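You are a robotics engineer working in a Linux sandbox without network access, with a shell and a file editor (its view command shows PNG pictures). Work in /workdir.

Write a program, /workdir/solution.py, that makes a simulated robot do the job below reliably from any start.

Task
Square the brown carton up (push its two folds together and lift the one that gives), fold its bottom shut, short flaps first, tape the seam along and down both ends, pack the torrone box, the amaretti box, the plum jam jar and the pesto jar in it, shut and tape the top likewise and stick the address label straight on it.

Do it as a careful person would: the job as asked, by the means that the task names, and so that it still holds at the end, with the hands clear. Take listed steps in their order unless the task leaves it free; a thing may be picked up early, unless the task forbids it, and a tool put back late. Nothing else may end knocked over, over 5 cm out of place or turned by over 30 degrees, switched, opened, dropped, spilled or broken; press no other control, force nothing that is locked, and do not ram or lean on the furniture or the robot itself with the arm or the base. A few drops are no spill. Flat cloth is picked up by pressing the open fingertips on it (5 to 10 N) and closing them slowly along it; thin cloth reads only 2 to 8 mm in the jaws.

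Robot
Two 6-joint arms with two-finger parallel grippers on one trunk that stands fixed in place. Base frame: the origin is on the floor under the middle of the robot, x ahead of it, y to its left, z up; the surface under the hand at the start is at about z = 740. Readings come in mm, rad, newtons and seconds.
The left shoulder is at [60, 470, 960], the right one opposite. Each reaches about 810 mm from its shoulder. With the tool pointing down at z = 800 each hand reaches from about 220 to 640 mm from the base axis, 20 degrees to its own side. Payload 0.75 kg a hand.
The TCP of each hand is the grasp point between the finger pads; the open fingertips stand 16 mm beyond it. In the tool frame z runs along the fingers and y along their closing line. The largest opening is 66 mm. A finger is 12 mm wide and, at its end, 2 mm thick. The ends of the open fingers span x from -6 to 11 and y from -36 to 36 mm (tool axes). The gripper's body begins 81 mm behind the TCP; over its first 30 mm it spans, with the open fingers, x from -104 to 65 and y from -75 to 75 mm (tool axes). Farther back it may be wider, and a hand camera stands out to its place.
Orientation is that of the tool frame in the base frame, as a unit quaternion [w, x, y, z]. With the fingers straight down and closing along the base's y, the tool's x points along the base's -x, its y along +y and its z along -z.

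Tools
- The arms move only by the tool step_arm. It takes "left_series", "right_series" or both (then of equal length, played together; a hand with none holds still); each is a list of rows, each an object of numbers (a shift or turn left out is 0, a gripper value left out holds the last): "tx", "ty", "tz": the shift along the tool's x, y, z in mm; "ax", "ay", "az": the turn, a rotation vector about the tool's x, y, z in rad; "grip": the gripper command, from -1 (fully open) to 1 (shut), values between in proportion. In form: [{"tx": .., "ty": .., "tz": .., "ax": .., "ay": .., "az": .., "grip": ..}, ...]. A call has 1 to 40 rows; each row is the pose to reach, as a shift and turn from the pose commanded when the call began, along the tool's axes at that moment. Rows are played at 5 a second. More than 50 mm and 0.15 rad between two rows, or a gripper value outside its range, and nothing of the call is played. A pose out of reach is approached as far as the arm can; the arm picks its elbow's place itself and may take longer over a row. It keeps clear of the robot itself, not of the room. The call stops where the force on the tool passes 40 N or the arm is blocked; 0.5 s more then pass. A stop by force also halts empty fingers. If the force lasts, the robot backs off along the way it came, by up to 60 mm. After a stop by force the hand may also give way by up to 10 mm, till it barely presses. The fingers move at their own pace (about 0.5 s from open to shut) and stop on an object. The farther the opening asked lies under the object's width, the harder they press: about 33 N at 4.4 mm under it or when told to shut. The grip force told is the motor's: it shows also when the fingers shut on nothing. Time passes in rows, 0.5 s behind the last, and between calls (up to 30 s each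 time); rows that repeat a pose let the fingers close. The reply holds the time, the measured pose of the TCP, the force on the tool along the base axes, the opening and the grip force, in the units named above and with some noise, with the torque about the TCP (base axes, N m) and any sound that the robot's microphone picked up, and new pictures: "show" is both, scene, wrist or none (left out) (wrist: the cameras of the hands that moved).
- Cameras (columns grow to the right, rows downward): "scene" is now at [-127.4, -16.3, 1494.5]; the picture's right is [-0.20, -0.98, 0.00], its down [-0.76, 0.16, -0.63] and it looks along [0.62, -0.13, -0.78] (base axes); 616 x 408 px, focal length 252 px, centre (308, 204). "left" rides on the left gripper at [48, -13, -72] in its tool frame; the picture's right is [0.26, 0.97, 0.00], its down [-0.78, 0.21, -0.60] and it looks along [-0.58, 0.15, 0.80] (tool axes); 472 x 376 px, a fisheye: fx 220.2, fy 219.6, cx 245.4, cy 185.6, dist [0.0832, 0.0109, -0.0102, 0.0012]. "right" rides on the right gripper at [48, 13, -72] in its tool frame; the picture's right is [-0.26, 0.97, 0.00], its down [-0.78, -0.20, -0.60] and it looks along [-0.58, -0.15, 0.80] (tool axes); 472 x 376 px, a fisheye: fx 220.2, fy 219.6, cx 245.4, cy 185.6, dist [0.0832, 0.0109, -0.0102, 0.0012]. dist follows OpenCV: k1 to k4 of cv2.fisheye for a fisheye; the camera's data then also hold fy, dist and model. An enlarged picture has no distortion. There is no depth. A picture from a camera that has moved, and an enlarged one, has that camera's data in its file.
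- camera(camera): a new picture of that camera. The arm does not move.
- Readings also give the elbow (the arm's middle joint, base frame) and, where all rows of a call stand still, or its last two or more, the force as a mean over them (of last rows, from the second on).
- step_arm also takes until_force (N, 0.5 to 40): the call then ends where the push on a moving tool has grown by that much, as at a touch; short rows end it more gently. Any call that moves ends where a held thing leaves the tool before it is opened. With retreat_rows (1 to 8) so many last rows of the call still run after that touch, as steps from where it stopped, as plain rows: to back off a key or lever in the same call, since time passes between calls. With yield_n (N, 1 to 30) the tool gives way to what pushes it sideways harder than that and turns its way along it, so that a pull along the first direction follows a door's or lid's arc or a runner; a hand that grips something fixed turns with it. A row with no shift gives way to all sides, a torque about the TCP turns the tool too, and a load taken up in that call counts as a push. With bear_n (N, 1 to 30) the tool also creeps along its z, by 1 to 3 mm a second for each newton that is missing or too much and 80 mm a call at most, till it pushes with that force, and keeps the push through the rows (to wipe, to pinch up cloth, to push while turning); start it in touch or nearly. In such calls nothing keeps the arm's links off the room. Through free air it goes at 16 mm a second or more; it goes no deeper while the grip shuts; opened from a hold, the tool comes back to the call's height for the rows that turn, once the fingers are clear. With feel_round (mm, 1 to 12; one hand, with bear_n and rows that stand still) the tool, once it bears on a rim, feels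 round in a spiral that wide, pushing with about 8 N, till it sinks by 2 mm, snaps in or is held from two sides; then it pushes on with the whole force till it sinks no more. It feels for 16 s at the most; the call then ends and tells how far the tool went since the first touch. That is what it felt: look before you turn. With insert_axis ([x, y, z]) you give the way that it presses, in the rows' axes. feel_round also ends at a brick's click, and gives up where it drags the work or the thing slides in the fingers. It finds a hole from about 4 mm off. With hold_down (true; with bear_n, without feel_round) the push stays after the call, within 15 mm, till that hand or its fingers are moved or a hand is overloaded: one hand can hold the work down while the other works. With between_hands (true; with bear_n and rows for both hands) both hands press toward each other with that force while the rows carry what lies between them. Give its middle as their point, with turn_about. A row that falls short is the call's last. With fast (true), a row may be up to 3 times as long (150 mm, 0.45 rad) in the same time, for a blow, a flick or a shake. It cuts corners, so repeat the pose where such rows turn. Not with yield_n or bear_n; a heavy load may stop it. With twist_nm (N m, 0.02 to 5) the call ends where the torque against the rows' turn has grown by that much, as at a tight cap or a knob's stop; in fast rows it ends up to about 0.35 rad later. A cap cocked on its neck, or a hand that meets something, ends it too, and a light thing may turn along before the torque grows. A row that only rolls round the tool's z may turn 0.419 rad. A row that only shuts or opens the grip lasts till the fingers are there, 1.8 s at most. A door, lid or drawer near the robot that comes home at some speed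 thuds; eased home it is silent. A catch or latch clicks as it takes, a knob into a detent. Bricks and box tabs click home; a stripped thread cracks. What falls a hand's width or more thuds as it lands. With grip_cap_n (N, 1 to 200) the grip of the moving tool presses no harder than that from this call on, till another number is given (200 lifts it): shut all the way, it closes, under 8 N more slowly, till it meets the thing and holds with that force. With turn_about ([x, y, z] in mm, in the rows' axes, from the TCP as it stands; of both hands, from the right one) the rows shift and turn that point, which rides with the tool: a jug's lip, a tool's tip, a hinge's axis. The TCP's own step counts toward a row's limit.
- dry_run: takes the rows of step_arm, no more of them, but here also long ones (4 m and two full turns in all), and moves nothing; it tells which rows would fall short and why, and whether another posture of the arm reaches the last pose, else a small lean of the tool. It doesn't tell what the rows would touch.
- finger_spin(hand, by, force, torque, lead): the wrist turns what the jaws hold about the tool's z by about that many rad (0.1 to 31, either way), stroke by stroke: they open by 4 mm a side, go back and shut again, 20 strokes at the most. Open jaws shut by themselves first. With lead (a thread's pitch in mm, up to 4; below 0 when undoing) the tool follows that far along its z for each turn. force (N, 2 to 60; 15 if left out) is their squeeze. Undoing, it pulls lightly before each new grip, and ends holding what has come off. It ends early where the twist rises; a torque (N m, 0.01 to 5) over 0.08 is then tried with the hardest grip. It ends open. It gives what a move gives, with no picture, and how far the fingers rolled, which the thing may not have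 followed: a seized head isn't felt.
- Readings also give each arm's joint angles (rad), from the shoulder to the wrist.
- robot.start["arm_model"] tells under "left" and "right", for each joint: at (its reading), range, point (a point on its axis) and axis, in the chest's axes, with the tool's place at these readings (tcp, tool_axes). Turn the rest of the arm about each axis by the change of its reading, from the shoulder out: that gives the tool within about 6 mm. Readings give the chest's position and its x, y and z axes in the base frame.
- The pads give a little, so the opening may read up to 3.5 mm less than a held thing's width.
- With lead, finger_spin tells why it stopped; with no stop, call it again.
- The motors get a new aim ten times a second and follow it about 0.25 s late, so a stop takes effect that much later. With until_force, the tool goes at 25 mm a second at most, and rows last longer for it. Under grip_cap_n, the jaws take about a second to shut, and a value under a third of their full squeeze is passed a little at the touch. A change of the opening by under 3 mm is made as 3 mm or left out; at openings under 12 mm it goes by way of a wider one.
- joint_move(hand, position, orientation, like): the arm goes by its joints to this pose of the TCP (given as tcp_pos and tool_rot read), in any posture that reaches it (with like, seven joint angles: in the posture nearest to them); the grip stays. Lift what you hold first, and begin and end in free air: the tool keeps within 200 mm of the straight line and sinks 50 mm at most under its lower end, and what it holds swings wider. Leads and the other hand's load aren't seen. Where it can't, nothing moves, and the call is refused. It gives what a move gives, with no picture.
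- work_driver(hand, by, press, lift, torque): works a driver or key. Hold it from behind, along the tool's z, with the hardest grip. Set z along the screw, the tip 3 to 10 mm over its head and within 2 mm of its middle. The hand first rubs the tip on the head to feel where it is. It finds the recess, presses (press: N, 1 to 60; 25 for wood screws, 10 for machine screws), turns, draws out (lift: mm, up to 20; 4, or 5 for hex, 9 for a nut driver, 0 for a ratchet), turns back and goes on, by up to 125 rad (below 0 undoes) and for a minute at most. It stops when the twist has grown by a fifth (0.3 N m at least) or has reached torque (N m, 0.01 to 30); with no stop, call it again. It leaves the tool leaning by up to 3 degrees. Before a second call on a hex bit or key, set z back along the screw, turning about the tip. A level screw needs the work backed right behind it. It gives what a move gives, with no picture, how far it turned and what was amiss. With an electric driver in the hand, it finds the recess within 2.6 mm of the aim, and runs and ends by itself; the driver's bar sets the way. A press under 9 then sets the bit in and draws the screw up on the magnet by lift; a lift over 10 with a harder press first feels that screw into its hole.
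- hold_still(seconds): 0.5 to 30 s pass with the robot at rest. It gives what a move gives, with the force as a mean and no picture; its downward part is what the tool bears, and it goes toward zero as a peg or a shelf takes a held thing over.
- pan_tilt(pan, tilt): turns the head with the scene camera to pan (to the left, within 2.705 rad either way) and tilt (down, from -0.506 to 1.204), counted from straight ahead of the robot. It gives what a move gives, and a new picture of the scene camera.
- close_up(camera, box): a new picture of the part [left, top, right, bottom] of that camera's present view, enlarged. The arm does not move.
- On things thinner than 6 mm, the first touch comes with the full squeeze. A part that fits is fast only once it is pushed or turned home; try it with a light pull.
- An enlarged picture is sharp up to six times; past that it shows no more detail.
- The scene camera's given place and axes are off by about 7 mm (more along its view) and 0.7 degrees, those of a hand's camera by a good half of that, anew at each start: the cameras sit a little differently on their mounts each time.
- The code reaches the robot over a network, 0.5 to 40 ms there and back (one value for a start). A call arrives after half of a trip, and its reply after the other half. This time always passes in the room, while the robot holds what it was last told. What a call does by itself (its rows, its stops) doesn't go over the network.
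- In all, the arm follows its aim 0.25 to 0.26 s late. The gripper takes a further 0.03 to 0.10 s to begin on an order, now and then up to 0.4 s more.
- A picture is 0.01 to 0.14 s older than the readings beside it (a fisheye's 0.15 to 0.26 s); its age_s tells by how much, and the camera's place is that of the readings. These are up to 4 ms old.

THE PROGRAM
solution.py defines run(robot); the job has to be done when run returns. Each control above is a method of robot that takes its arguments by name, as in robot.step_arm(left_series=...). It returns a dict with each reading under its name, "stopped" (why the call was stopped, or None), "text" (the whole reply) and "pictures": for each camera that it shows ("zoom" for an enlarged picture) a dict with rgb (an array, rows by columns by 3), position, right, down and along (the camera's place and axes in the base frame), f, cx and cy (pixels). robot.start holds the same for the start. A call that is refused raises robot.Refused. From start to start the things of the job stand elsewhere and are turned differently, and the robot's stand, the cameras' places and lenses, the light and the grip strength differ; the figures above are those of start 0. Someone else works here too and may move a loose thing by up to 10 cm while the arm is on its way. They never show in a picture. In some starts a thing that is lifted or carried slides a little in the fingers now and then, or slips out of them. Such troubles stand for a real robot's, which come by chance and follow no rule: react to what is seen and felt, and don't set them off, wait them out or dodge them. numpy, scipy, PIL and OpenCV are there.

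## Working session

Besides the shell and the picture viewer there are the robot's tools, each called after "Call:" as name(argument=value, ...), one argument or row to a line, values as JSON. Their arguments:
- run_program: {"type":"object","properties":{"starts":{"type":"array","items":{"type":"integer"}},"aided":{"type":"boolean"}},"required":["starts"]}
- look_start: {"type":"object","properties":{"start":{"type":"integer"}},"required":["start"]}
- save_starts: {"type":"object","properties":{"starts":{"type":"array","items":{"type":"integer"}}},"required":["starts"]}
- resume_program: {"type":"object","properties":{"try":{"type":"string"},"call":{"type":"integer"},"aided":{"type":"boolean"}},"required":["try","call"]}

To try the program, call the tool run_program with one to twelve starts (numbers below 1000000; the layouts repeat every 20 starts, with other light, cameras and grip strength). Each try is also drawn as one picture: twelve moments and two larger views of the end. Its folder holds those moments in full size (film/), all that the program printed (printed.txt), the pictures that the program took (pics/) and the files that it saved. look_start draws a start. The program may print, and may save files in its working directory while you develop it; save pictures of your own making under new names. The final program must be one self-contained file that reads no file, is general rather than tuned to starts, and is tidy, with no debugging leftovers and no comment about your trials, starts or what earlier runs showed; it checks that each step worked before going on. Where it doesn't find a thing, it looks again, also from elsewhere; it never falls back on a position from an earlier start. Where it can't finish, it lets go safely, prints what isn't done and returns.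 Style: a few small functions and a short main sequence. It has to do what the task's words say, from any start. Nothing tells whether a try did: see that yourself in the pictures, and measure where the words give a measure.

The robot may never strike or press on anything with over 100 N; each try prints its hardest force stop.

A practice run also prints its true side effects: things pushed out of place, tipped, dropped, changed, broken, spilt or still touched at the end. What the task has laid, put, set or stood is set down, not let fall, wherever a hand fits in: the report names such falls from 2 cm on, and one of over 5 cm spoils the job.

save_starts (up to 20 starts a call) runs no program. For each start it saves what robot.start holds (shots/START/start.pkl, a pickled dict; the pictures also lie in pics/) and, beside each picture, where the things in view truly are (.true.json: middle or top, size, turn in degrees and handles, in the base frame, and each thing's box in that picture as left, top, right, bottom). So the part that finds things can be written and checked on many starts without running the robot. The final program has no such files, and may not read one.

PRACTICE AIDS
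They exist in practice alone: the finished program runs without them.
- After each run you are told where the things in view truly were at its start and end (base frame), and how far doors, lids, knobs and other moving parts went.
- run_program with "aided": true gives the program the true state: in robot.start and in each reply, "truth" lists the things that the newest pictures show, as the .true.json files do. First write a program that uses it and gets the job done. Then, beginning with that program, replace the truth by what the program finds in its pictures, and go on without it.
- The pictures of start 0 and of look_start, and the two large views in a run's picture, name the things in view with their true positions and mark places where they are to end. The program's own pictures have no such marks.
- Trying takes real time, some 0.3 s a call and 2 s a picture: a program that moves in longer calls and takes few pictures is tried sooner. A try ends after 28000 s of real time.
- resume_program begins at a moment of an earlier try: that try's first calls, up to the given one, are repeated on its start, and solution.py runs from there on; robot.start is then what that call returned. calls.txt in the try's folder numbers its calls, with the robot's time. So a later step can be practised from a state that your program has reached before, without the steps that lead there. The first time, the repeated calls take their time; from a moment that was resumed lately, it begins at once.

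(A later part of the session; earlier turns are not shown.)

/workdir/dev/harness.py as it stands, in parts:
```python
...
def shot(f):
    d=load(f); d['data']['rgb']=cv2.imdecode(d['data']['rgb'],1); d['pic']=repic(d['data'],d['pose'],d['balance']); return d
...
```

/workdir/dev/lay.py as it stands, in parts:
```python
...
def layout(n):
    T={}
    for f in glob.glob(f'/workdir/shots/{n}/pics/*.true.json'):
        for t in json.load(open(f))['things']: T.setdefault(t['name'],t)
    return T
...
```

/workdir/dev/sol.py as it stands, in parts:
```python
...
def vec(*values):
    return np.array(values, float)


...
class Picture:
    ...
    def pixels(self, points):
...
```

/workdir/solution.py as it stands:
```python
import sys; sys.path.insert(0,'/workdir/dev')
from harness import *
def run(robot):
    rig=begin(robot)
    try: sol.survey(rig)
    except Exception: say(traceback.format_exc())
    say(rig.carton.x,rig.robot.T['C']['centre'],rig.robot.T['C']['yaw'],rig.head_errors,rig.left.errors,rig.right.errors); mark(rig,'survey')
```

```bash
cd /workdir && for r in 032 033 043 044 045; do echo "#### $r"; tail -n +3 runs/${r}_start14/solution.py; cut -c1-170 runs/${r}_start14/say.txt | head -30; done; cat dev/gunx.py
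```

```text
#### 032
def run(robot):
    b=Bot(Log(robot)); b.head(-0.15,0.9)
    look=lambda t:(b.zoom((360,-60,820),420),b.state(t),say('     tips',b.L.p+b.L.R@A(8,0,16),b.R.p+b.R.R@A(-2,0,16)))
    RD=frame([0,0,-1],[-1,0,0]); x,y=361,-54
    RL=Rx(-30)@RD; RR=Rx(35)@RD; both=('left','right')
    b.jump('left',(x,y+150,880),RL); b.jump('right',(x,y-300,880),RR)
    b.hand('left',56); b.hand('right',56)
    b.go([tipped((x,y+120,765),RL,8)],[tipped((x,y-283,765),RR,-2)])
    b.go(right=[tipped((x,y-283,749.5),RR,-2)],speed=20,tol=.7)
    b.move([tipped((x,y+120,745),RL,8)],speed=20,press=both); look('down')
    b.move([tipped((x,y+110,745),RL,8)],[tipped((x,y-265,749.5),RR,-2)],speed=20,press=both); look('push')
    for k,z in ((-260,760),(-255,775),(-245,795),(-235,815)):
        b.move(right=[tipped((x,y+k,z),RR,-2)],speed=20,press=both); look((k,z))
down t91 C [361 -54 742] -92.0 0 ktf=0 kw=178 fBf=0 ftf=0 lBf=0 ltf=0 lw=2 rBf=-0 rw=2 FL [-3.  3.  5.] FR [-1.  1. -2.]
     tips [361.7  64.5 746.7] [ 360.5 -336.9  749.2]
push t93 C [360 -56 742] -91.0 0 kBf=0 ktf=0 kw=178 ftf=0 lBf=0 ltf=0 lw=2 rBf=-0 rw=2 FL [-6. 13.  9.] FR [ -6. -12.   3.]
     tips [368.3  61.9 746.6] [ 366.5 -333.1  748. ]
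(-260, 760) t94 C [360 -56 744] -90.0 1 kBf=0 ktf=0 kw=178 ftf=0 lBf=0 ltf=0 lw=2 rBf=-0 rw=2 FL [-4. 12.  8.] FR [  3. -11.  -6.]
     tips [369.3  62.1 746.7] [ 370.9 -331.8  758.8]
(-255, 775) t95 C [360 -54 748] -91.0 3 kBf=0 ktf=0 kw=178 ftf=0 lBf=0 ltf=0 lw=2 rBf=-0 rw=2 FL [-3. 14. 10.] FR [  4. -13.  -6.]
     tips [372.3  64.1 746.6] [ 370.4 -329.4  772.7]
(-245, 795) t97 C [360 -53 742] -91.0 0 kBf=0 ktf=0 kw=162 ftf=0 lBf=0 ltf=0 lw=18 rBf=-0 rw=18 FL [-2. 15. 10.] FR [ -2. -16.  -2.]
     tips [374.6  65.7 746.7] [ 370.9 -321.6  792.6]
(-235, 815) t99 C [360 -52 742] -91.0 0 kBf=0 ktf=0 kw=154 ftf=0 lBf=0 ltf=0 lw=26 rBf=-0 rw=26 FL [-2. 16. 11.] FR [ -2. -16.   0.]
     tips [375.7  66.6 746.5] [ 372.8 -312.3  815.7]
#### 033
def run(robot):
    b=Bot(Log(robot)); b.head(-0.15,0.9)
    look=lambda t:(b.zoom((360,-60,820),420),b.state(t),say('     tips',b.L.p+b.L.R@A(8,0,16),b.R.p+b.R.R@A(-2,0,16)))
    RD=frame([0,0,-1],[-1,0,0]); x,y=361,-54
    RL=Rx(-30)@RD; RR=Rx(35)@RD; both=('left','right')
    b.L.goal=tipped((x,y+110,745),RL,8); b.R.goal=tipped((x,y-235,815),RR,-2)
    for a in (b.L,b.R): a.qc,a.dirn=a.plan([a.goal])[0]
    def arc(t,r=156): t=np.radians(t); return tipped((x,y-115+4-r*np.cos(t),743.5+r*np.sin(t)),RR,-2)
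    b.move([tipped((x,y+117,746),RL,8)],[arc(t) for t in (35,45,55,65,75)],speed=50,press=both); look(75)
    for wait in (0.5,20):
        b.move(right=[arc(t) for t in (80,90)],speed=50,press=both); b.read(robot.hold_still(seconds=wait)); look(90)
        b.move(right=[arc(t) for t in (75,60,45,30,20)],speed=60,press=both); look('back')
        b.move(right=[arc(t) for t in (30,45,60,75)],speed=60,press=both)
    b.move(right=[arc(t) for t in (80,90)],speed=50,press=both); look(90)
75 t103 C [357 -52 743] -91.0 1 ktf=0 kw=104 ftf=0 lBf=0 ltf=0 lw=76 rBf=-0 rtf=-0 rw=76 FL [ 6. -1.  0.] FR [-4. -6.  4.]
     tips [372.3  67.8 746.6] [ 369.3 -207.8  901.4]
90 t106 C [357 -53 743] -91.0 1 ktf=0 kw=88 ftf=0 lBf=0 ltf=0 lw=92 rBf=-0 rtf=-0 rw=92 FL [ 4. -0. -1.] FR [-5. -6.  4.]
     tips [372.4  67.9 746.7] [ 369.4 -166.   907. ]
back t110 C [354 -53 743] -90.0 1 kBf=0 ktf=0 kw=159 fBf=0 ftf=0 lBf=0 ltf=0 lw=21 rBf=-0 FL [3. 2. 0.] FR [ 2. -6.  6.]
     tips [366.5  64.6 746.7] [ 369.4 -318.3  801.4]
90 t136 C [355 -54 744] -90.0 1 ktf=0 kw=87 ftf=0 lBf=0 ltf=0 lw=93 rBf=-0 rtf=-0 rw=93 FL [ 1.  3. -0.] FR [-4. -7.  5.]
     tips [367.6  66.9 746.6] [ 368.4 -166.7  906.9]
back t140 C [355 -52 743] -90.0 1 kBf=0 ktf=0 kw=158 fBf=0 ftf=0 lBf=0 ltf=0 lw=22 rBf=-0 FL [-0.  3.  1.] FR [ 2. -4.  6.]
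     tips [365.1  65.2 746.5] [ 368.6 -317.3  801.6]
90 t145 C [355 -53 744] -90.0 1 ktf=0 kw=88 ftf=0 lBf=0 ltf=0 lw=92 rBf=-0 rtf=-0 rw=92 FL [-0.  4. -1.] FR [-6. -8.  5.]
     tips [366.5  66.5 746.7] [ 368.2 -167.9  906.9]
#### 043
def run(robot):
    b=Bot(Log(robot)); b.head(-0.1,0.85)
    look=lambda t:(b.zoom((360,-40,900),450),b.state(t),say('     tips',b.L.p+b.L.R@A(3,-34,16),b.R.p+b.R.R@A(3,34,16)))
    both=('left','right'); c=A(369,-48,928)
    def on(s,a,r=46,off=0):
        R=Rx(-s*np.interp(a,(0,90,135,160),(32,25,22,12)))@DOWN
        a=np.radians(a); n=A(0,s*np.cos(a),np.sin(a)); f=A(0,-s*np.sin(a),np.cos(a))
        return tipped(c+[0,s*116.7,0]+f*r+n*(2.75+off),R,3,-s*34)
    b.move([(b.L.p+[0,30,60],b.L.R)],[(b.R.p+[0,-30,60],b.R.R)])
    for h,s in zip(both,(1,-1)): b.jump(h,*on(s,0,off=60),then=[on(s,a) for a in (0,60,160)])
    b.go([on(1,0,off=12)],[on(-1,0,off=12)]); say(b.L.q,b.R.q)
    def sweep(As,**k): b.move([on(1,a,**k) for a in As],[on(-1,a,**k) for a in As],speed=60,press=both)
    sweep((0,15,30,45,60,75,90)); look(90); sweep((105,120,135,150)); look(150); sweep((160,),off=-5); look(165); b.read(robot.hold_still(seconds=12))
    sweep((150,135,120,105,90,75,60)); sweep((45,),off=70); look('back')
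[0.7 0.2 1.7 0.5 0.9 0.4] [0.4 0.1 1.9 0.6 1.  0.1]
90 t196 C [290 -46 876] -90.0 90 kBf=0 kw=91 fBf=0 lBf=84 ltf=0 lw=89 rBf=84 rtf=-0 rw=89 FL [-4.  8.  3.] FR [-2. -6.  5.]
     tips [375.8  25.6 936.6] [ 376.5 -122.6  935.6]
150 t197 C [286 -46 876] -90.0 90 kBf=0 kw=91 fBf=0 lBf=138 ltf=0 lw=89 rBf=140 rtf=-0 rw=89 FL [-3.  4.  3.] FR [-4. -3.  4.]
     tips [371.6  37.8 896.7] [ 371.  -134.6  895.3]
165 t198 C [284 -46 876] -90.0 90 kBf=0 kw=92 fBf=0 lBf=154 ltf=0 lw=88 rBf=156 rtf=-0 rw=88 FL [-4.  2.  2.] FR [-2. -0.  3.]
     tips [369.2  48.  889.6] [ 369.7 -144.3  888.3]
back t214 C [284 -46 876] -90.0 90 kBf=0 kw=92 fBf=0 lBf=94 ltf=0 lw=88 rBf=95 rtf=-0 rw=88 FL [ 6. -7.  2.] FR [ 0.  1. -4.]
     tips [ 369.    85.9 1013. ] [ 368.9 -182.1 1012. ]
#### 044
def run(robot):
    b=Bot(Log(robot)); b.head(-0.1,0.85)
    look=lambda t:(b.zoom((360,-40,900),450),b.state(t),say('     tips',b.L.p+b.L.R@A(3,0,16),b.R.p+b.R.R@A(3,0,16)))
    both=('left','right'); c=A(366.5,-49,931.6)
    U={1:Ry(-19)@Rx(-35)@DOWN,-1:Ry(4)@Rx(35)@DOWN}
    def lo(s,a,r=62,off=0):
        a=np.radians(a); n=A(-s*np.cos(a),0,np.sin(a)); f=A(s*np.sin(a),0,np.cos(a))
        return tipped(c+[-s*81.7,0,0]+f*r+n*(1.75+off+2+4*abs(n@U[s][:,0])),U[s],3)
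    for h,s in zip(both,(1,-1)): b.hand(h,0); b.jump(h,lo(s,0,off=20)[0]+[0,s*120,70],U[s],then=[lo(s,a) for a in (0,45,90)])
    b.go([(lo(1,0,off=20)[0]+[0,0,40],U[1]),lo(1,0,off=15)],[(lo(-1,0,off=20)[0]+[0,0,40],U[-1]),lo(-1,0,off=15)]); say(b.L.q,b.R.q)
    def sweep(As,**k): b.move([lo(1,a,**k) for a in As],[lo(-1,a,**k) for a in As],speed=50,press=both)
    sweep((0,15,30)); look(30)
    sweep((45,60)); look(60)
    sweep((75,90,100)); look(100); b.read(robot.hold_still(seconds=10))
    sweep((90,75,60,45,30)); b.move([(b.L.p+[0,150,50],b.L.R)],[(b.R.p+[0,-150,50],b.R.R)]); look('free')
    c=A(b.T['C right wall']['centre'])/2+A(b.T['C left wall']['centre'])/2+[0,0,55.6]; say(c)
    RH=Rx(-50)@frame([0,0,-1],[-1,0,0]); H=lambda z:tipped(c+[0,80,z],RH,-2)
    b.hand('left',66); b.jump('left',*H(100),then=[H(0)]); b.go([H(70)]); b.move([H(-8)],speed=50,press=both); look('hold'); say(b.L.q)
[ 1.2  0.3  1.6 -0.1  0.6  1.2] [0.6 0.6 0.9 0.6 1.3 0.5]
30 t224 C [285 -48 876] -93.0 90 kBf=14 ktf=0 kw=92 fBf=12 ftf=1 lBf=94 lw=88 rBf=95 rw=88 FL [-11.   8.  -2.] FR [15.  5.  2.]
     tips [289.2 -58.3 989.2] [441.3 -61.2 994.3]
60 t226 C [292 -47 876] -93.0 90 kBf=51 ktf=5 kw=92 fBf=35 ftf=-1 lBf=94 lw=88 rBf=95 rw=88 FL [-10.   4.   3.] FR [10.  4.  5.]
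     tips [313.7 -61.7 975. ] [410.  -53.9 978.6]
100 t227 C [296 -45 876] -93.0 90 kBf=90 ktf=6 kw=92 fBf=82 ftf=-1 lBf=94 lw=88 rBf=95 rw=88 FL [-1. -5. 10.] FR [ 2. -3. 11.]
     tips [336.5 -60.9 942.7] [393.2 -50.  935.2]
free t242 C [295 -43 876] -93.0 90 kBf=53 kw=92 fBf=51 lBf=94 ltf=0 lw=88 rBf=95 rtf=-0 rw=88 FL [ 4. -6.  1.] FR [7. 4. 1.]
     tips [ 312.7  102.1 1037.2] [ 421.7 -198.1 1039.7]
[376.  -51.  931.6]
hold t249 C [295 -43 876] -93.0 90 kBf=86 kw=92 fBf=86 ftf=0 lBf=94 ltf=0 lw=88 rBf=95 rw=88 FL [ 1. -2. 10.] FR [6. 3. 1.]
     tips [379.1  21.5 942.8] [ 420.9 -198.6 1039.9]
[0.7 0.3 1.7 1.1 0.7 1.5]
#### 045
def run(robot):
    b=Bot(Log(robot)); b.head(-0.4,0.85); a=b.R; both=('left','right')
    c=A(376,-51,931.6); RH=Rx(-50)@frame([0,0,-1],[-1,0,0]); H=lambda z:tipped(c+[0,80,z],RH,-2)
    b.L.goal=H(-8); b.L.qc,b.L.dirn=b.L.plan([b.L.goal])[0]
    b.move([H(-13)],press=both)
    g=b.T.get('red tape gun',{'yaw':11,'centre':[417,-532,769]}); Q=Rz(g['yaw']); o=A(g['centre'][:2]+[769])+Q@A(142,-51,0); say(g)
    p,R=gun_tool(o,Q,0); R=Rz(-7)@R
    b.hand('right',45); b.jump('right',p+[0,0,200],R,then=[(p,R),(p+[0,0,200],Rz(90)@R),(p+[0,0,200],Rz(170)@R)]); say(a.q)
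    b.go(right=[(p+[0,0,40],R)]); b.go(right=[(p,R)],speed=60)
    b.hand('right',0,rows=5)
    b.move(right=[(p+Q@A(182*(1-np.cos(t)),0,182*np.sin(t)),R) for t in np.radians([10,20,30,40,50])],speed=60)
    b.move(right=[(a.p+[-20,0,110],R)],speed=60); b.head(-0.4,0.85)
    if 'FAKE' in os.environ: o,Q=a.p+Q@Ry(32)@A(182,-33.5,0),Q@Ry(32)
    else: o,Q=gun_truth(b.T['red tape gun'],a.R[:,1])
    og,Qg=a.R.T@(o-a.p),a.R.T@Q; a.load=(0.3,og+Qg@A(-120,45,0)); a.sync(); say(og,Qg.round(3).tolist())
    tool=lambda o,Q:(A(o)-Q@Qg.T@og,Q@Qg.T); d=A(.052,.9986,0)
    G=lambda u,z,l:tool(c+d*u+[0,0,1.8+z],upright(d,l))
    b.move(right=[(a.p+[0,0,20],Rz(80)@R),(a.p+[0,40,40],Rz(170)@R),G(-260,0,-10)]); say(a.q)
    b.go(right=[G(-160,-55,-10)]); say(a.q)
    b.zoom(c+[0,-100,50],500); b.state('ready'); b.cam('right')
    if 'FAKE' not in os.environ: say(gun_truth(b.T['red tape gun'],a.R[:,1]),a.p+a.R@og)
{'yaw': 11, 'centre': [417, -532, 769]}
[-0.3 -0.   1.9 -0.   1.3  2.8]
[150.9  32.9 118. ] [[0.807, 0.002, 0.59], [0.003, -1.0, -0.0], [0.59, 0.002, -0.807]]
[ 0.5 -0.7  2.2 -0.6  0.8  0.9]
[ 0.9 -0.4  2.2 -1.   0.8  1.6]
ready t276 C [295 -43 876] -93.0 90 kBf=90 kw=92 fBf=90 ftf=0 lBf=94 ltf=0 lw=88 rBf=95 FL [ 0. -1. 17.] FR [-2. -5. -7.]
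(array([ 371.6, -206.5,  879.5]), array([[ 0. , -0.1, -1. ],
       [ 0.2, -1. ,  0.1],
       [-1. , -0.2, -0. ]])) [ 370.5 -208.9  880.2]
from motion import *
both=('left','right'); c=A(376,-51,931.6); d=A(.052,.9986,0); RH=Rx(-50)@frame([0,0,-1],[-1,0,0]); H=lambda z,u=80:tipped(c+[0,u,z],RH,-2)
og=A(150.9,32.9,118.); Qg=Rot.from_matrix([[0.807, 0.002, 0.59], [0.003, -1.0, -0.0], [0.59, 0.002, -0.807]]).as_matrix()
tool=lambda o,Q:(A(o)-Q@Qg.T@og,Q@Qg.T)
G=lambda u,z,l,x=0,w=0:tool(c+d*u+[x,0,1.8+z],upright(Rz(w)@d,l))
def setgoal(a,g): a.goal=g; a.qc,a.dirn=a.plan([g])[0]
def begin(robot):
    b=Bot(Log(robot)); b.head(-0.2,0.85); a=b.R
    if 'FAKE' not in os.environ: o,Q=gun_truth(b.T['red tape gun'],a.R[:,1]); og[:]=a.R.T@(o-a.p); Qg[:]=a.R.T@Q; say('in hand',og,np.degrees(np.arcsin(Qg[2,0])))
    a.load=(0.3,og+Qg@A(-120,45,0)); a.sync(); return b
def look(b,t,size=330,at=(0,-40,10)):
    b.zoom(c+at,size); b.state(t); a=b.R; f=lambda o:A((o-c)@d,o[2]-c[2]-1.8,(o-c)@A(d[1],-d[0],0))
    g=b.T.get('red tape gun'); o,Q=gun_truth(g,a.R[:,1]) if g else (c,np.eye(3))
    say('     roller u,z,x: true',f(o),'read',f(a.p+a.R@og),'lean %.1f'%np.degrees(np.arcsin(-Q[:,0]@d)),'roll %.1f'%np.degrees(Q[2,2]),[n for n in b.fresh if 'tape' in n and 'gun' not in n])
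def look2(b,t):
    a=b.R; f=lambda o:A((o-c)@d,o[2]-c[2]-1.8,(o-c)@A(d[1],-d[0],0))
    g=b.T.get('red tape gun'); o,Q=gun_truth(g,a.R[:,1]) if g else (c,np.eye(3))
    say(t,'C',b.T['C']['centre'],'roller true',f(o),'read',f(a.p+a.R@og),'lean %.1f'%np.degrees(np.arcsin(-Q[:,0]@d)),'read %.1f'%np.degrees(np.arcsin(-(a.R@Qg)[:,0]@d)),'F',a.force,a.width)
```

View /workdir/start0/pics/000_scene.png

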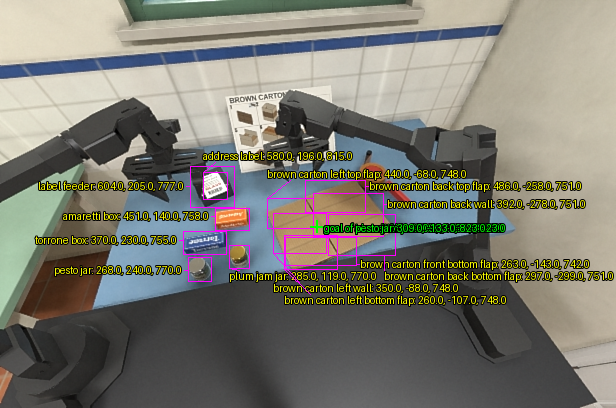

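```bash
cd /workdir && for r in 046 052 053 054 055; do echo "#### $r"; tail -n +3 runs/${r}_start14/solution.py; cut -c1-190 runs/${r}_start14/say.txt | head -24; done; cat dev/fake.py
```

```text
#### 046
def run(robot):
    b=begin(robot); setgoal(b.L,H(-13))
    m=lambda w,**k:b.move(right=w,press=both,**{'speed':30,**k})
    m([G(-120,-55,-10)],dwell=5); look(b,'touch')
    m([G(-120,-5,-10)]); look(b,'up')
    m([G(-120,2,-10),G(-112,4,-10),G(-100,4,-5)]); look(b,'corner')
    m([G(-30,4,10)]); look(b,'top')
touch t280 C [295 -43 876] -93.0 90 kBf=90 kw=92 fBf=90 lBf=94 ltf=0 lw=88 rBf=95 rw=88 FL [ 0. -0. 17.] FR [-3. -9. -7.]
     roller u,z,x: true [-131.7  -56.5    8.1] read [-126.2  -53.1    8. ] lean -6.7 roll -0.2 []
up t283 C [295 -43 876] -93.0 90 kBf=90 kw=92 fBf=90 ftf=0 lBf=94 ltf=0 lw=88 rBf=95 FL [ 0.  1. 18.] FR [ 1. -3. -9.]
     roller u,z,x: true [-129.7   -7.4    8. ] read [-126.2   -4.9    6.8] lean -6.7 roll -0.8 []
corner t285 C [295 -43 876] -93.0 90 kBf=90 kw=92 fBf=90 ftf=0 lBf=94 ltf=0 lw=88 rBf=95 FL [ 0.  0. 16.] FR [ -3. -10.  -4.]
     roller u,z,x: true [-126.3    5.    10.2] read [-110.8   10.2   13. ] lean 1.8 roll -0.2 []
top t290 C [294 -43 876] -93.0 90 kBf=90 kw=92 fBf=90 ftf=1 lBf=94 ltf=0 lw=88 rBf=95 FL [ 0. -1. 17.] FR [ -3. -10.  -4.]
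     roller u,z,x: true [-22.1  11.5   2.9] read [-26.4  15.7   7.8] lean 8.7 roll 0.0 []
#### 052
def run(robot):
    b=begin(robot); setgoal(b.L,H(-15))
    m=lambda w,**k:b.move(right=w,press=both,**{'speed':30,**k})
    def lk(t): b.truth(robot.camera(camera='scene')); look2(b,t)
    def view(): b.go(right=[G(-200,-30,-70),G(-250,-60,-60,-60)],speed=120); b.cam('right'); b.zoom(c+[0,-118,-30],200,'right')
    b.go(right=[G(-200,40,-35)])
    b.jump('right',*G(-200,40,-50),like=[1,-.1,2.3,1.3,-.5,-.1]); say(b.R.q)
    b.go(right=[G(-150,-45,-72)]); m([G(-112,-45,-72)],dwell=3); lk('flat'); m([G(-112,-20,-72)],dwell=3); lk('moved'); view()
    b.go(right=[G(-170,40,-50),G(-80,35,-32)]); m([G(-80,2,-32)],dwell=3); lk('top'); m([G(-116,2,-32),G(-120,-3,-45),G(-114,-15,-62)],speed=20); lk('corner'); m([G(-112,-50,-72)],speed=20); lk('down'); view()
in hand [154.2  31.4 124.8] 37.02066108367347
[-0.3 -0.7  2.5  1.2  0.8 -0.5]
flat C [300.0, -37.0, 876.0] roller true [-119.4  -47.3    7.8] read [-120.3  -46.     9.4] lean -71.3 read -71.5 F [-1.4 -6.3 -1.4] 21.8
moved C [300.0, -36.0, 878.0] roller true [-117.5  -25.4    4.6] read [-117.6  -23.5    4.6] lean -71.3 read -71.6 F [ -0.7  -3.2 -11.9] 21.8
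#### 053
def run(robot):
    b=begin(robot); setgoal(b.L,H(-15)); b.move([H(-20)],press=both); c[:2]=382.5,-40; d[:]=0,1,0
    m=lambda w,**k:b.move(right=w,press=both,**{'speed':30,**k})
    def lk(t): b.truth(robot.camera(camera='scene')); look2(b,t)
    def view(): b.go(right=[G(-200,-30,-50),G(-270,-110,-10,-40)],speed=120); b.cam('right'); b.zoom(c+[0,-118,-30],200,'right')
    view()
    b.go(right=[G(-170,40,-30),G(-80,35,-32)]); m([G(-80,2,-32)],dwell=3); lk('top'); m([G(-116,2,-32),G(-121,-3,-40),G(-116,-15,-45)],speed=20); lk('corner'); m([G(-115,-50,-50)],speed=20); lk('down'); b.zoom(c+[0,-118,0],250); view()
in hand [156.   31.5 124.1] 36.58637807832129
top C [300.0, -37.0, 876.0] roller true [-73.6  12.4   2.1] read [-75.2  10.    1.5] lean -34.5 read -33.4 F [-0.5 -0.9  2.9] 21.8
corner C [300.0, -37.0, 876.0] roller true [-99.8  11.4  -0.7] read [-110.3   -6.6    1.2] lean -53.2 read -46.6 F [0.8 1.6 2.8] 23.0
down C [302.0, -37.0, 876.0] roller true [-96.5  17.7  -0.8] read [-109.7  -21.7   15. ] lean -66.4 read -53.8 F [-1.  -2.5  8.1] 25.0
#### 054
def run(robot):
    b=begin(robot); setgoal(b.L,H(-20)); c[:2]=380.5,-40; d[:]=0,1,0; a=b.L
    b.move([H(40,100),H(120,250)]); b.head(0.15,0.85)
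    t=b.T['address label']; e=Rz(t['yaw']+90)@A(1,0,0); p=A(t['centre'])-e*(57-16)
    def lk(s,at,size=220): b.zoom(at,size); t=b.T['address label']; say(s,'address label' in b.fresh,t['centre'],t['yaw'],t['tilt'],t['foot_top_z'],'tip',a.p+a.R[:,2]*16,a.width,a.force)
    lk('start',p)
    R=frame(e-[0,0,.22],[0,0,-1]); P=lambda s,z=0:tipped(p+e*s+[0,0,z],R,3)
    b.hand('left',24); b.jump('left',*P(-60,130),then=[P(-50),P(0)]); say(a.q)
    b.go([P(-50)]); b.cam('left'); b.zoom(p+e*30,150,'left'); b.go([P(0)],speed=50); b.hand('left',0,rows=6); lk('shut',p)
    b.move([P(0,25)],speed=40); lk('lift',p); b.cam('left'); b.zoom(a.p+e*50,150,'left')
    b.move([P(-100,200)]); b.read(robot.hold_still(seconds=2)); lk('up',a.p+e*50); b.cam('left'); b.zoom(a.p+e*50,150,'left')
in hand [160.7  30.5 121. ] 35.6284297706163
start True [563.0, 197.0, 815.0] -101.0 0 [815.0, 815.0] tip [ 378.6  208.6 1039.9] 65.9 [ 2.1 -0.6 -1.3]
[ 0.8  0.2  2.3  0.8 -0.9  1.1]
shut True [563.0, 197.0, 815.0] -101.0 0 [815.0, 816.0] tip [523.1 206.8 814. ] 3.4 [-8.   2.8  3.6]
lift True [565.0, 196.0, 830.0] -101.0 17 [815.0, 844.0] tip [525.3 205.9 841.6] 0.2 [ 3.1 -3.4 -6.8]
up True [462.0, 220.0, 993.0] -100.0 29 [969.0, 1016.0] tip [ 426.2  229.1 1013.5] 0.2 [ 3.5 -3.8 -3.1]
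#### 055
def run(robot):
    b=begin(robot); c[:2]=380.5,-40; d[:]=0,1,0; a=b.L; b.head(0,0.85)
    def lk(s,size=200): b.zoom(c+[-40,10,20],size); t=b.T.get('address label'); say(s,'address label' in b.fresh,t['centre'],t['yaw'],t['tilt'],t['foot_top_z'],'tip',a.p+a.R[:,2]*16,a.width,a.force)
    R=lambda t:frame(A(0,-1,-np.tan(np.radians(t))),[0,0,-1]); P=lambda u,z,t=28:tipped(c+[-42,u,1.8+z],R(t),3)
    b.move([(a.p+[-40,0,40],Rz(-40)@a.R),P(60,100,15)]); b.go([P(25,75,20)]); lk('above'); say(a.q)
    b.go([P(30,45,24)],speed=30); lk('touch')
    b.go([P(41,5,28)],speed=30); lk('down')
    b.move([P(41,9,28)],grip={'left':grip_of(10)},dwell=4); lk('open')
    b.move([P(80,12,28)],speed=30); lk('out')
    b.move([P(120,80,28)]); lk('away')
in hand [159.9  32.8 120.9] 35.76818888154408
above True [341.0, -53.0, 982.0] -180.0 35 [953.0, 1012.0] tip [ 341.9  -15.9 1008.4] 0.2 [ 4.6 -6.  -2.2]
[ 0.8  0.3  1.8 -1.5 -0.7  2.7]
touch True [341.0, -51.0, 958.0] -180.0 27 [933.0, 982.0] tip [341.3 -10.2 977.7] 0.2 [ 0.5 -0.5  1.5]
down True [342.0, -44.0, 939.0] -180.0 0 [933.0, 944.0] tip [342.5   0.5 940.3] 2.1 [ 1.8 -2.7 12.3]
open True [340.0, -41.0, 938.0] -180.0 0 [933.0, 942.0] tip [340.7   3.1 940.7] 8.6 [ 5.4 -6.3  4.3]
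out True [335.0, -4.0, 938.0] 179.0 0 [933.0, 942.0] tip [336.4  40.3 940.9] 9.1 [ 3.3 -7.   3.5]
away True [333.0, 1.0, 934.0] 178.0 0 [933.0, 935.0] tip [ 341.6   85.8 1000.1] 10.1 [-0.6 -0.7 -4. ]
"""python3 dev/fake.py RUN CALL | START : plays solution.py on a purely kinematic robot"""
import sys,os,runpy; sys.path.insert(0,'/workdir/dev')
from motion import *
class Fake:
    class Refused(Exception): pass
    def __init__(s,start,n,T):
        s.start=start; m=start.get('arm_model') or pickle.load(open(f'/workdir/state/m{n}.pkl','rb')); s.T=T; s.t=0
        s.arm={h:Arm(h,start,m,np.zeros(17)) for h in m if h in('left','right')}; s.n=0; s.pics=pickle.load(open(f'/workdir/shots/{int(n)%20}/start.pkl','rb'))['pictures']
    def reply(s,pics=()):
        r={'time':s.t,'stopped':None,'text':'','truth':s.T,'pictures':{k:dict(s.pics[v]) for k,v in pics}}; s.n+=1
        for h,a in s.arm.items():
            p,R=a.kin.fk(a.q); r.update({h+'_joint angles':list(np.insert(a.q,2,0)),h+'_tcp_pos':list(p),h+'_wrist_force':[0,0,0],h+'_wrist_torque':[0,0,0],h+'_gripper_width':a.width,h+'_finger_force':0})
        return r
    def to(s,h,p,R,q):
        a=s.arm[h]; a.qc,e=a.kin.ik(p,R,q); d=np.clip((a.qc-q)/.004,-1,1); a.q=a.qc-a.bias(a.qc,d*.5)
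    def step_arm(s,**k):
        for h,a in s.arm.items():
            rows=k.get(h+'_series')
            if not rows: continue
            assert len(rows)<=40; p0,R0=a.kin.fk(a.qc); last=np.zeros(6); f=3 if k.get('fast') else 1
            for r in rows:
                v=A([r.get(x,0) for x in KEYS]); assert np.linalg.norm((v-last)[:3])<=50*f and np.linalg.norm(lg(rv(v[3:])@rv(last[3:]).T))<=.15*f,('row too long',v-last); last=v
                s.to(h,p0+R0@v[:3],R0@rv(v[3:]),a.qc)
                if 'grip' in r: a.width=33*(1-r['grip'])
            n=len(rows)
        s.t+=n/5+.5; return s.reply()
    def joint_move(s,hand,position,orientation,like): s.to(hand,A(position),q2R(orientation),A(like)[SIX]); s.t+=2.5; return s.reply()
    def hold_still(s,seconds): s.t+=seconds; return s.reply()
    def pan_tilt(s,**k): return s.reply([('scene','scene')])
    def camera(s,camera): return s.reply([(camera,camera)])
    def close_up(s,camera,box): return s.reply([('zoom','scene')])
if len(sys.argv)>2:
    run='/workdir/runs/'+sys.argv[1]; n=run.split('start')[-1].split('_')[0]; L=[l for l in readlog(run) if l[2]]; tot=len(open(run+'/calls.txt').read().strip().split('\n')); k=int(sys.argv[2])-tot+len(L)-1; start=L[k][2]
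    T={t['name']:t for l in L[:k+3] for t in l[2].get('truth',[])}
else: n=sys.argv[1]; start=pickle.load(open(f'/workdir/shots/{int(n)%20}/start.pkl','rb')); T={}
for f in glob.glob(f'/workdir/shots/{int(n)%20}/pics/*.true.json'):
    j=json.load(open(f))
    for t in (j if isinstance(j,list) else j.get('things',[])): T.setdefault(t['name'],t)
d=f'/tmp/fake_start{n}'; os.system(f'rm -rf {d}; mkdir -p {d}'); os.chdir(d); os.environ['FAKE']='1'
F=Fake(start,n,list(T.values())); runpy.run_path('/workdir/solution.py')['run'](F); print('fake ok',F.n,'calls %.0f s'%F.t)
```

```bash
cd /workdir && python3 - <<'E'
import sys; sys.path[:0]=['dev']
from lay import *
for n in range(20):
    T=layout(n)
    if n==0: print(list(T)); print({k:v for k,v in T.items() if 'goal' in k})
    f=lambda k:(' '.join(str(int(v)) for v in T[k]['centre'][:2])+' '+str(T[k].get('yaw'))) if k in T else '-'
    print(n,'|',' | '.join(f(k) for k in ('brown carton','red tape gun','label feeder','torrone box','amaretti box','plum jam jar','pesto jar')),'|',[(k,v.get('centre')) for k,v in T.items() if not any(w in k for w in('carton','gun','label','torrone','amaretti','jar'))])
E
```

```text
['brown carton', 'torrone box', 'brown carton inside', 'amaretti box', 'plum jam jar', 'pesto jar', 'address label', 'brown carton left wall', 'brown carton left bottom flap', 'brown carton left top flap', 'brown carton front bottom flap', 'brown carton front top flap', 'brown carton back wall', 'brown carton back bottom flap', 'brown carton back top flap', 'label feeder']
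{}
0 | 357 -122 -78.0 | - | 604 205 -70.0 | 370 230 90.0 | 451 140 88.0 | 285 119 -88.0 | 268 240 -101.0 | []
1 | 468 -93 -92.0 | - | 645 195 -74.0 | 485 149 35.0 | 477 274 -5.0 | 339 110 -73.0 | 298 189 -90.0 | []
2 | 387 -164 -61.0 | - | 524 111 -82.0 | 315 50 -90.0 | 397 77 -88.0 | 237 -7 7.0 | 225 67 -88.0 | []
3 | 383 -190 -107.0 | - | 584 42 -97.0 | 313 33 51.0 | 447 56 -80.0 | 270 156 31.0 | 434 205 59.0 | []
4 | 345 -70 -90.0 | - | 531 140 -90.0 | 310 145 -89.0 | 393 140 -89.0 | 227 105 -90.0 | 364 256 -9.0 | []
5 | 360 -98 -73.0 | - | 632 112 -98.0 | 411 310 -157.0 | 520 127 -88.0 | 419 104 80.0 | 322 118 150.0 | []
6 | 372 -134 -99.0 | - | 532 173 -90.0 | 318 86 -98.0 | 368 254 61.0 | 399 83 -1.0 | 232 165 -177.0 | []
7 | 445 -120 -90.0 | - | 631 90 -90.0 | 485 195 174.0 | 493 90 -89.0 | 405 52 145.0 | 337 182 -23.0 | []
8 | 345 -170 -90.0 | - | 531 40 -90.0 | 272 0 -12.0 | 393 40 -89.0 | 376 163 -15.0 | 238 108 -164.0 | []
9 | 459 -55 -91.0 | - | 624 157 -63.0 | 362 163 -100.0 | 469 149 -90.0 | 280 98 72.0 | 276 253 -102.0 | []
10 | 345 -155 -71.0 | - | 606 123 -76.0 | 410 77 -87.0 | 430 256 142.0 | 287 43 -85.0 | 267 129 -108.0 | []
11 | 328 -267 -74.0 | - | 526 80 -103.0 | 367 -11 -99.0 | 261 157 171.0 | 226 -59 -86.0 | 222 56 -177.0 | []
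12 | 422 -136 -68.0 | - | 652 70 -89.0 | 420 95 -84.0 | 507 107 -74.0 | 306 66 -82.0 | 366 247 -75.0 | []
13 | 339 -158 -62.0 | 414 -512 29.0 | - | 405 184 159.0 | 462 63 -50.0 | 272 34 -87.0 | 263 126 -68.0 | []
14 | 395 -20 -90.0 | - | 581 190 -90.0 | 360 195 -89.0 | 443 190 -89.0 | 271 140 -75.0 | 370 320 120.0 | []
15 | 424 -119 -94.0 | - | 617 55 -103.0 | 618 194 -11.0 | 468 131 -84.0 | 358 101 -87.0 | 365 257 -32.0 | []
16 | 302 -201 -97.0 | - | 581 46 -79.0 | 310 45 -89.0 | 407 106 63.0 | 231 5 -101.0 | 238 104 -76.0 | []
17 | 345 -170 -90.0 | - | 531 40 -90.0 | 310 45 -89.0 | 393 40 -89.0 | 223 106 140.0 | 308 180 1.0 | []
18 | 390 -112 -67.0 | - | 641 175 -96.0 | 409 245 -95.0 | 524 227 -80.0 | 527 104 20.0 | 354 94 -74.0 | []
19 | 386 -151 -124.0 | - | 515 88 -77.0 | 296 94 -91.0 | 393 90 -89.0 | 262 219 -55.0 | 380 220 -88.0 | []
```

```bash
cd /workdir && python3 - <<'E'
import sys; sys.path[:0]=['dev']
from harness import *
from sol import *
ims=[]
for n in (1,11,16,19):
    F=sorted(glob.glob(f'/workdir/runs/056_start{n}/shots/*.pkl'))
    d=shot(F[1]); T=d['T']; 
    best=None
    for f in F[4:28]:
        e=shot(f)
        if e['camera']!='left': continue
        P=vec(*[T[k]['centre'] for k in ('plum jam jar','pesto jar')]); u=e['pic'].pixels(P)
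        s=np.abs(u-[236,188]).max()
        if best is None or s<best[0]: best=(s,e,u)
    e=best[1]; u=best[2].mean(0); im=np.clip(e['pic'].image,0,255).astype(np.uint8)
    x0,y0=np.clip(u-[90,70],0,[472-180,376-140]).astype(int); ims.append(cv2.resize(im[y0:y0+140,x0:x0+180],None,fx=2.5,fy=2.5,interpolation=cv2.INTER_CUBIC))
    print(n,len(F),[k for k in T if 'brown' not in k and not k.startswith('C')],T['pesto jar'],T.get('red tape gun'))
cv2.imwrite('v/a.png',np.vstack([np.hstack(ims[:2]),np.hstack(ims[2:])])[:,:,::-1])
E
```

```text
1 28 ['torrone box', 'amaretti box', 'plum jam jar', 'pesto jar', 'address label', 'red tape gun'] {'name': 'pesto jar', 'centre': [298.0, 189.0, 770.0], 'size': [54.0, 54.0, 60.0], 'yaw': -90.0, 'tilt': 0, 'foot_top_z': [740.0, 800.0]} {'name': 'red tape gun', 'centre': [553.0, -468.0, 769.0], 'size': [307.0, 125.0, 58.0], 'yaw': 11.0, 'tilt': 0, 'foot_top_z': [740.0, 798.0], 'handles': [[465.0, -502.0, 769.0]]}
11 28 ['torrone box', 'amaretti box', 'plum jam jar', 'pesto jar', 'address label', 'red tape gun', 'leaflet'] {'name': 'pesto jar', 'centre': [222.0, 56.0, 770.0], 'size': [54.0, 54.0, 60.0], 'yaw': -177.0, 'tilt': 0, 'foot_top_z': [740.0, 800.0]} {'name': 'red tape gun', 'centre': [406.0, -612.0, 769.0], 'size': [307.0, 125.0, 58.0], 'yaw': 7.0, 'tilt': 0, 'foot_top_z': [740.0, 798.0], 'handles': [[316.0, -641.0, 769.0]]}
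16 32 ['torrone box', 'amaretti box', 'plum jam jar', 'pesto jar', 'address label', 'red tape gun', 'leaflet'] {'name': 'pesto jar', 'centre': [238.0, 104.0, 770.0], 'size': [54.0, 54.0, 60.0], 'yaw': -76.0, 'tilt': 0, 'foot_top_z': [740.0, 800.0]} {'name': 'red tape gun', 'centre': [390.0, -578.0, 769.0], 'size': [307.0, 125.0, 58.0], 'yaw': 22.0, 'tilt': 0, 'foot_top_z': [740.0, 798.0], 'handles': [[310.0, -629.0, 769.0]]}
19 32 ['torrone box', 'amaretti box', 'plum jam jar', 'pesto jar', 'address label', 'red tape gun'] {'name': 'pesto jar', 'centre': [380.0, 220.0, 770.0], 'size': [54.0, 54.0, 60.0], 'yaw': -88.0, 'tilt': 0, 'foot_top_z': [740.0, 800.0]} {'name': 'red tape gun', 'centre': [358.0, -535.0, 769.0], 'size': [307.0, 125.0, 58.0], 'yaw': 1.0, 'tilt': 0, 'foot_top_z': [740.0, 798.0], 'handles': [[265.0, -555.0, 769.0]]}
```

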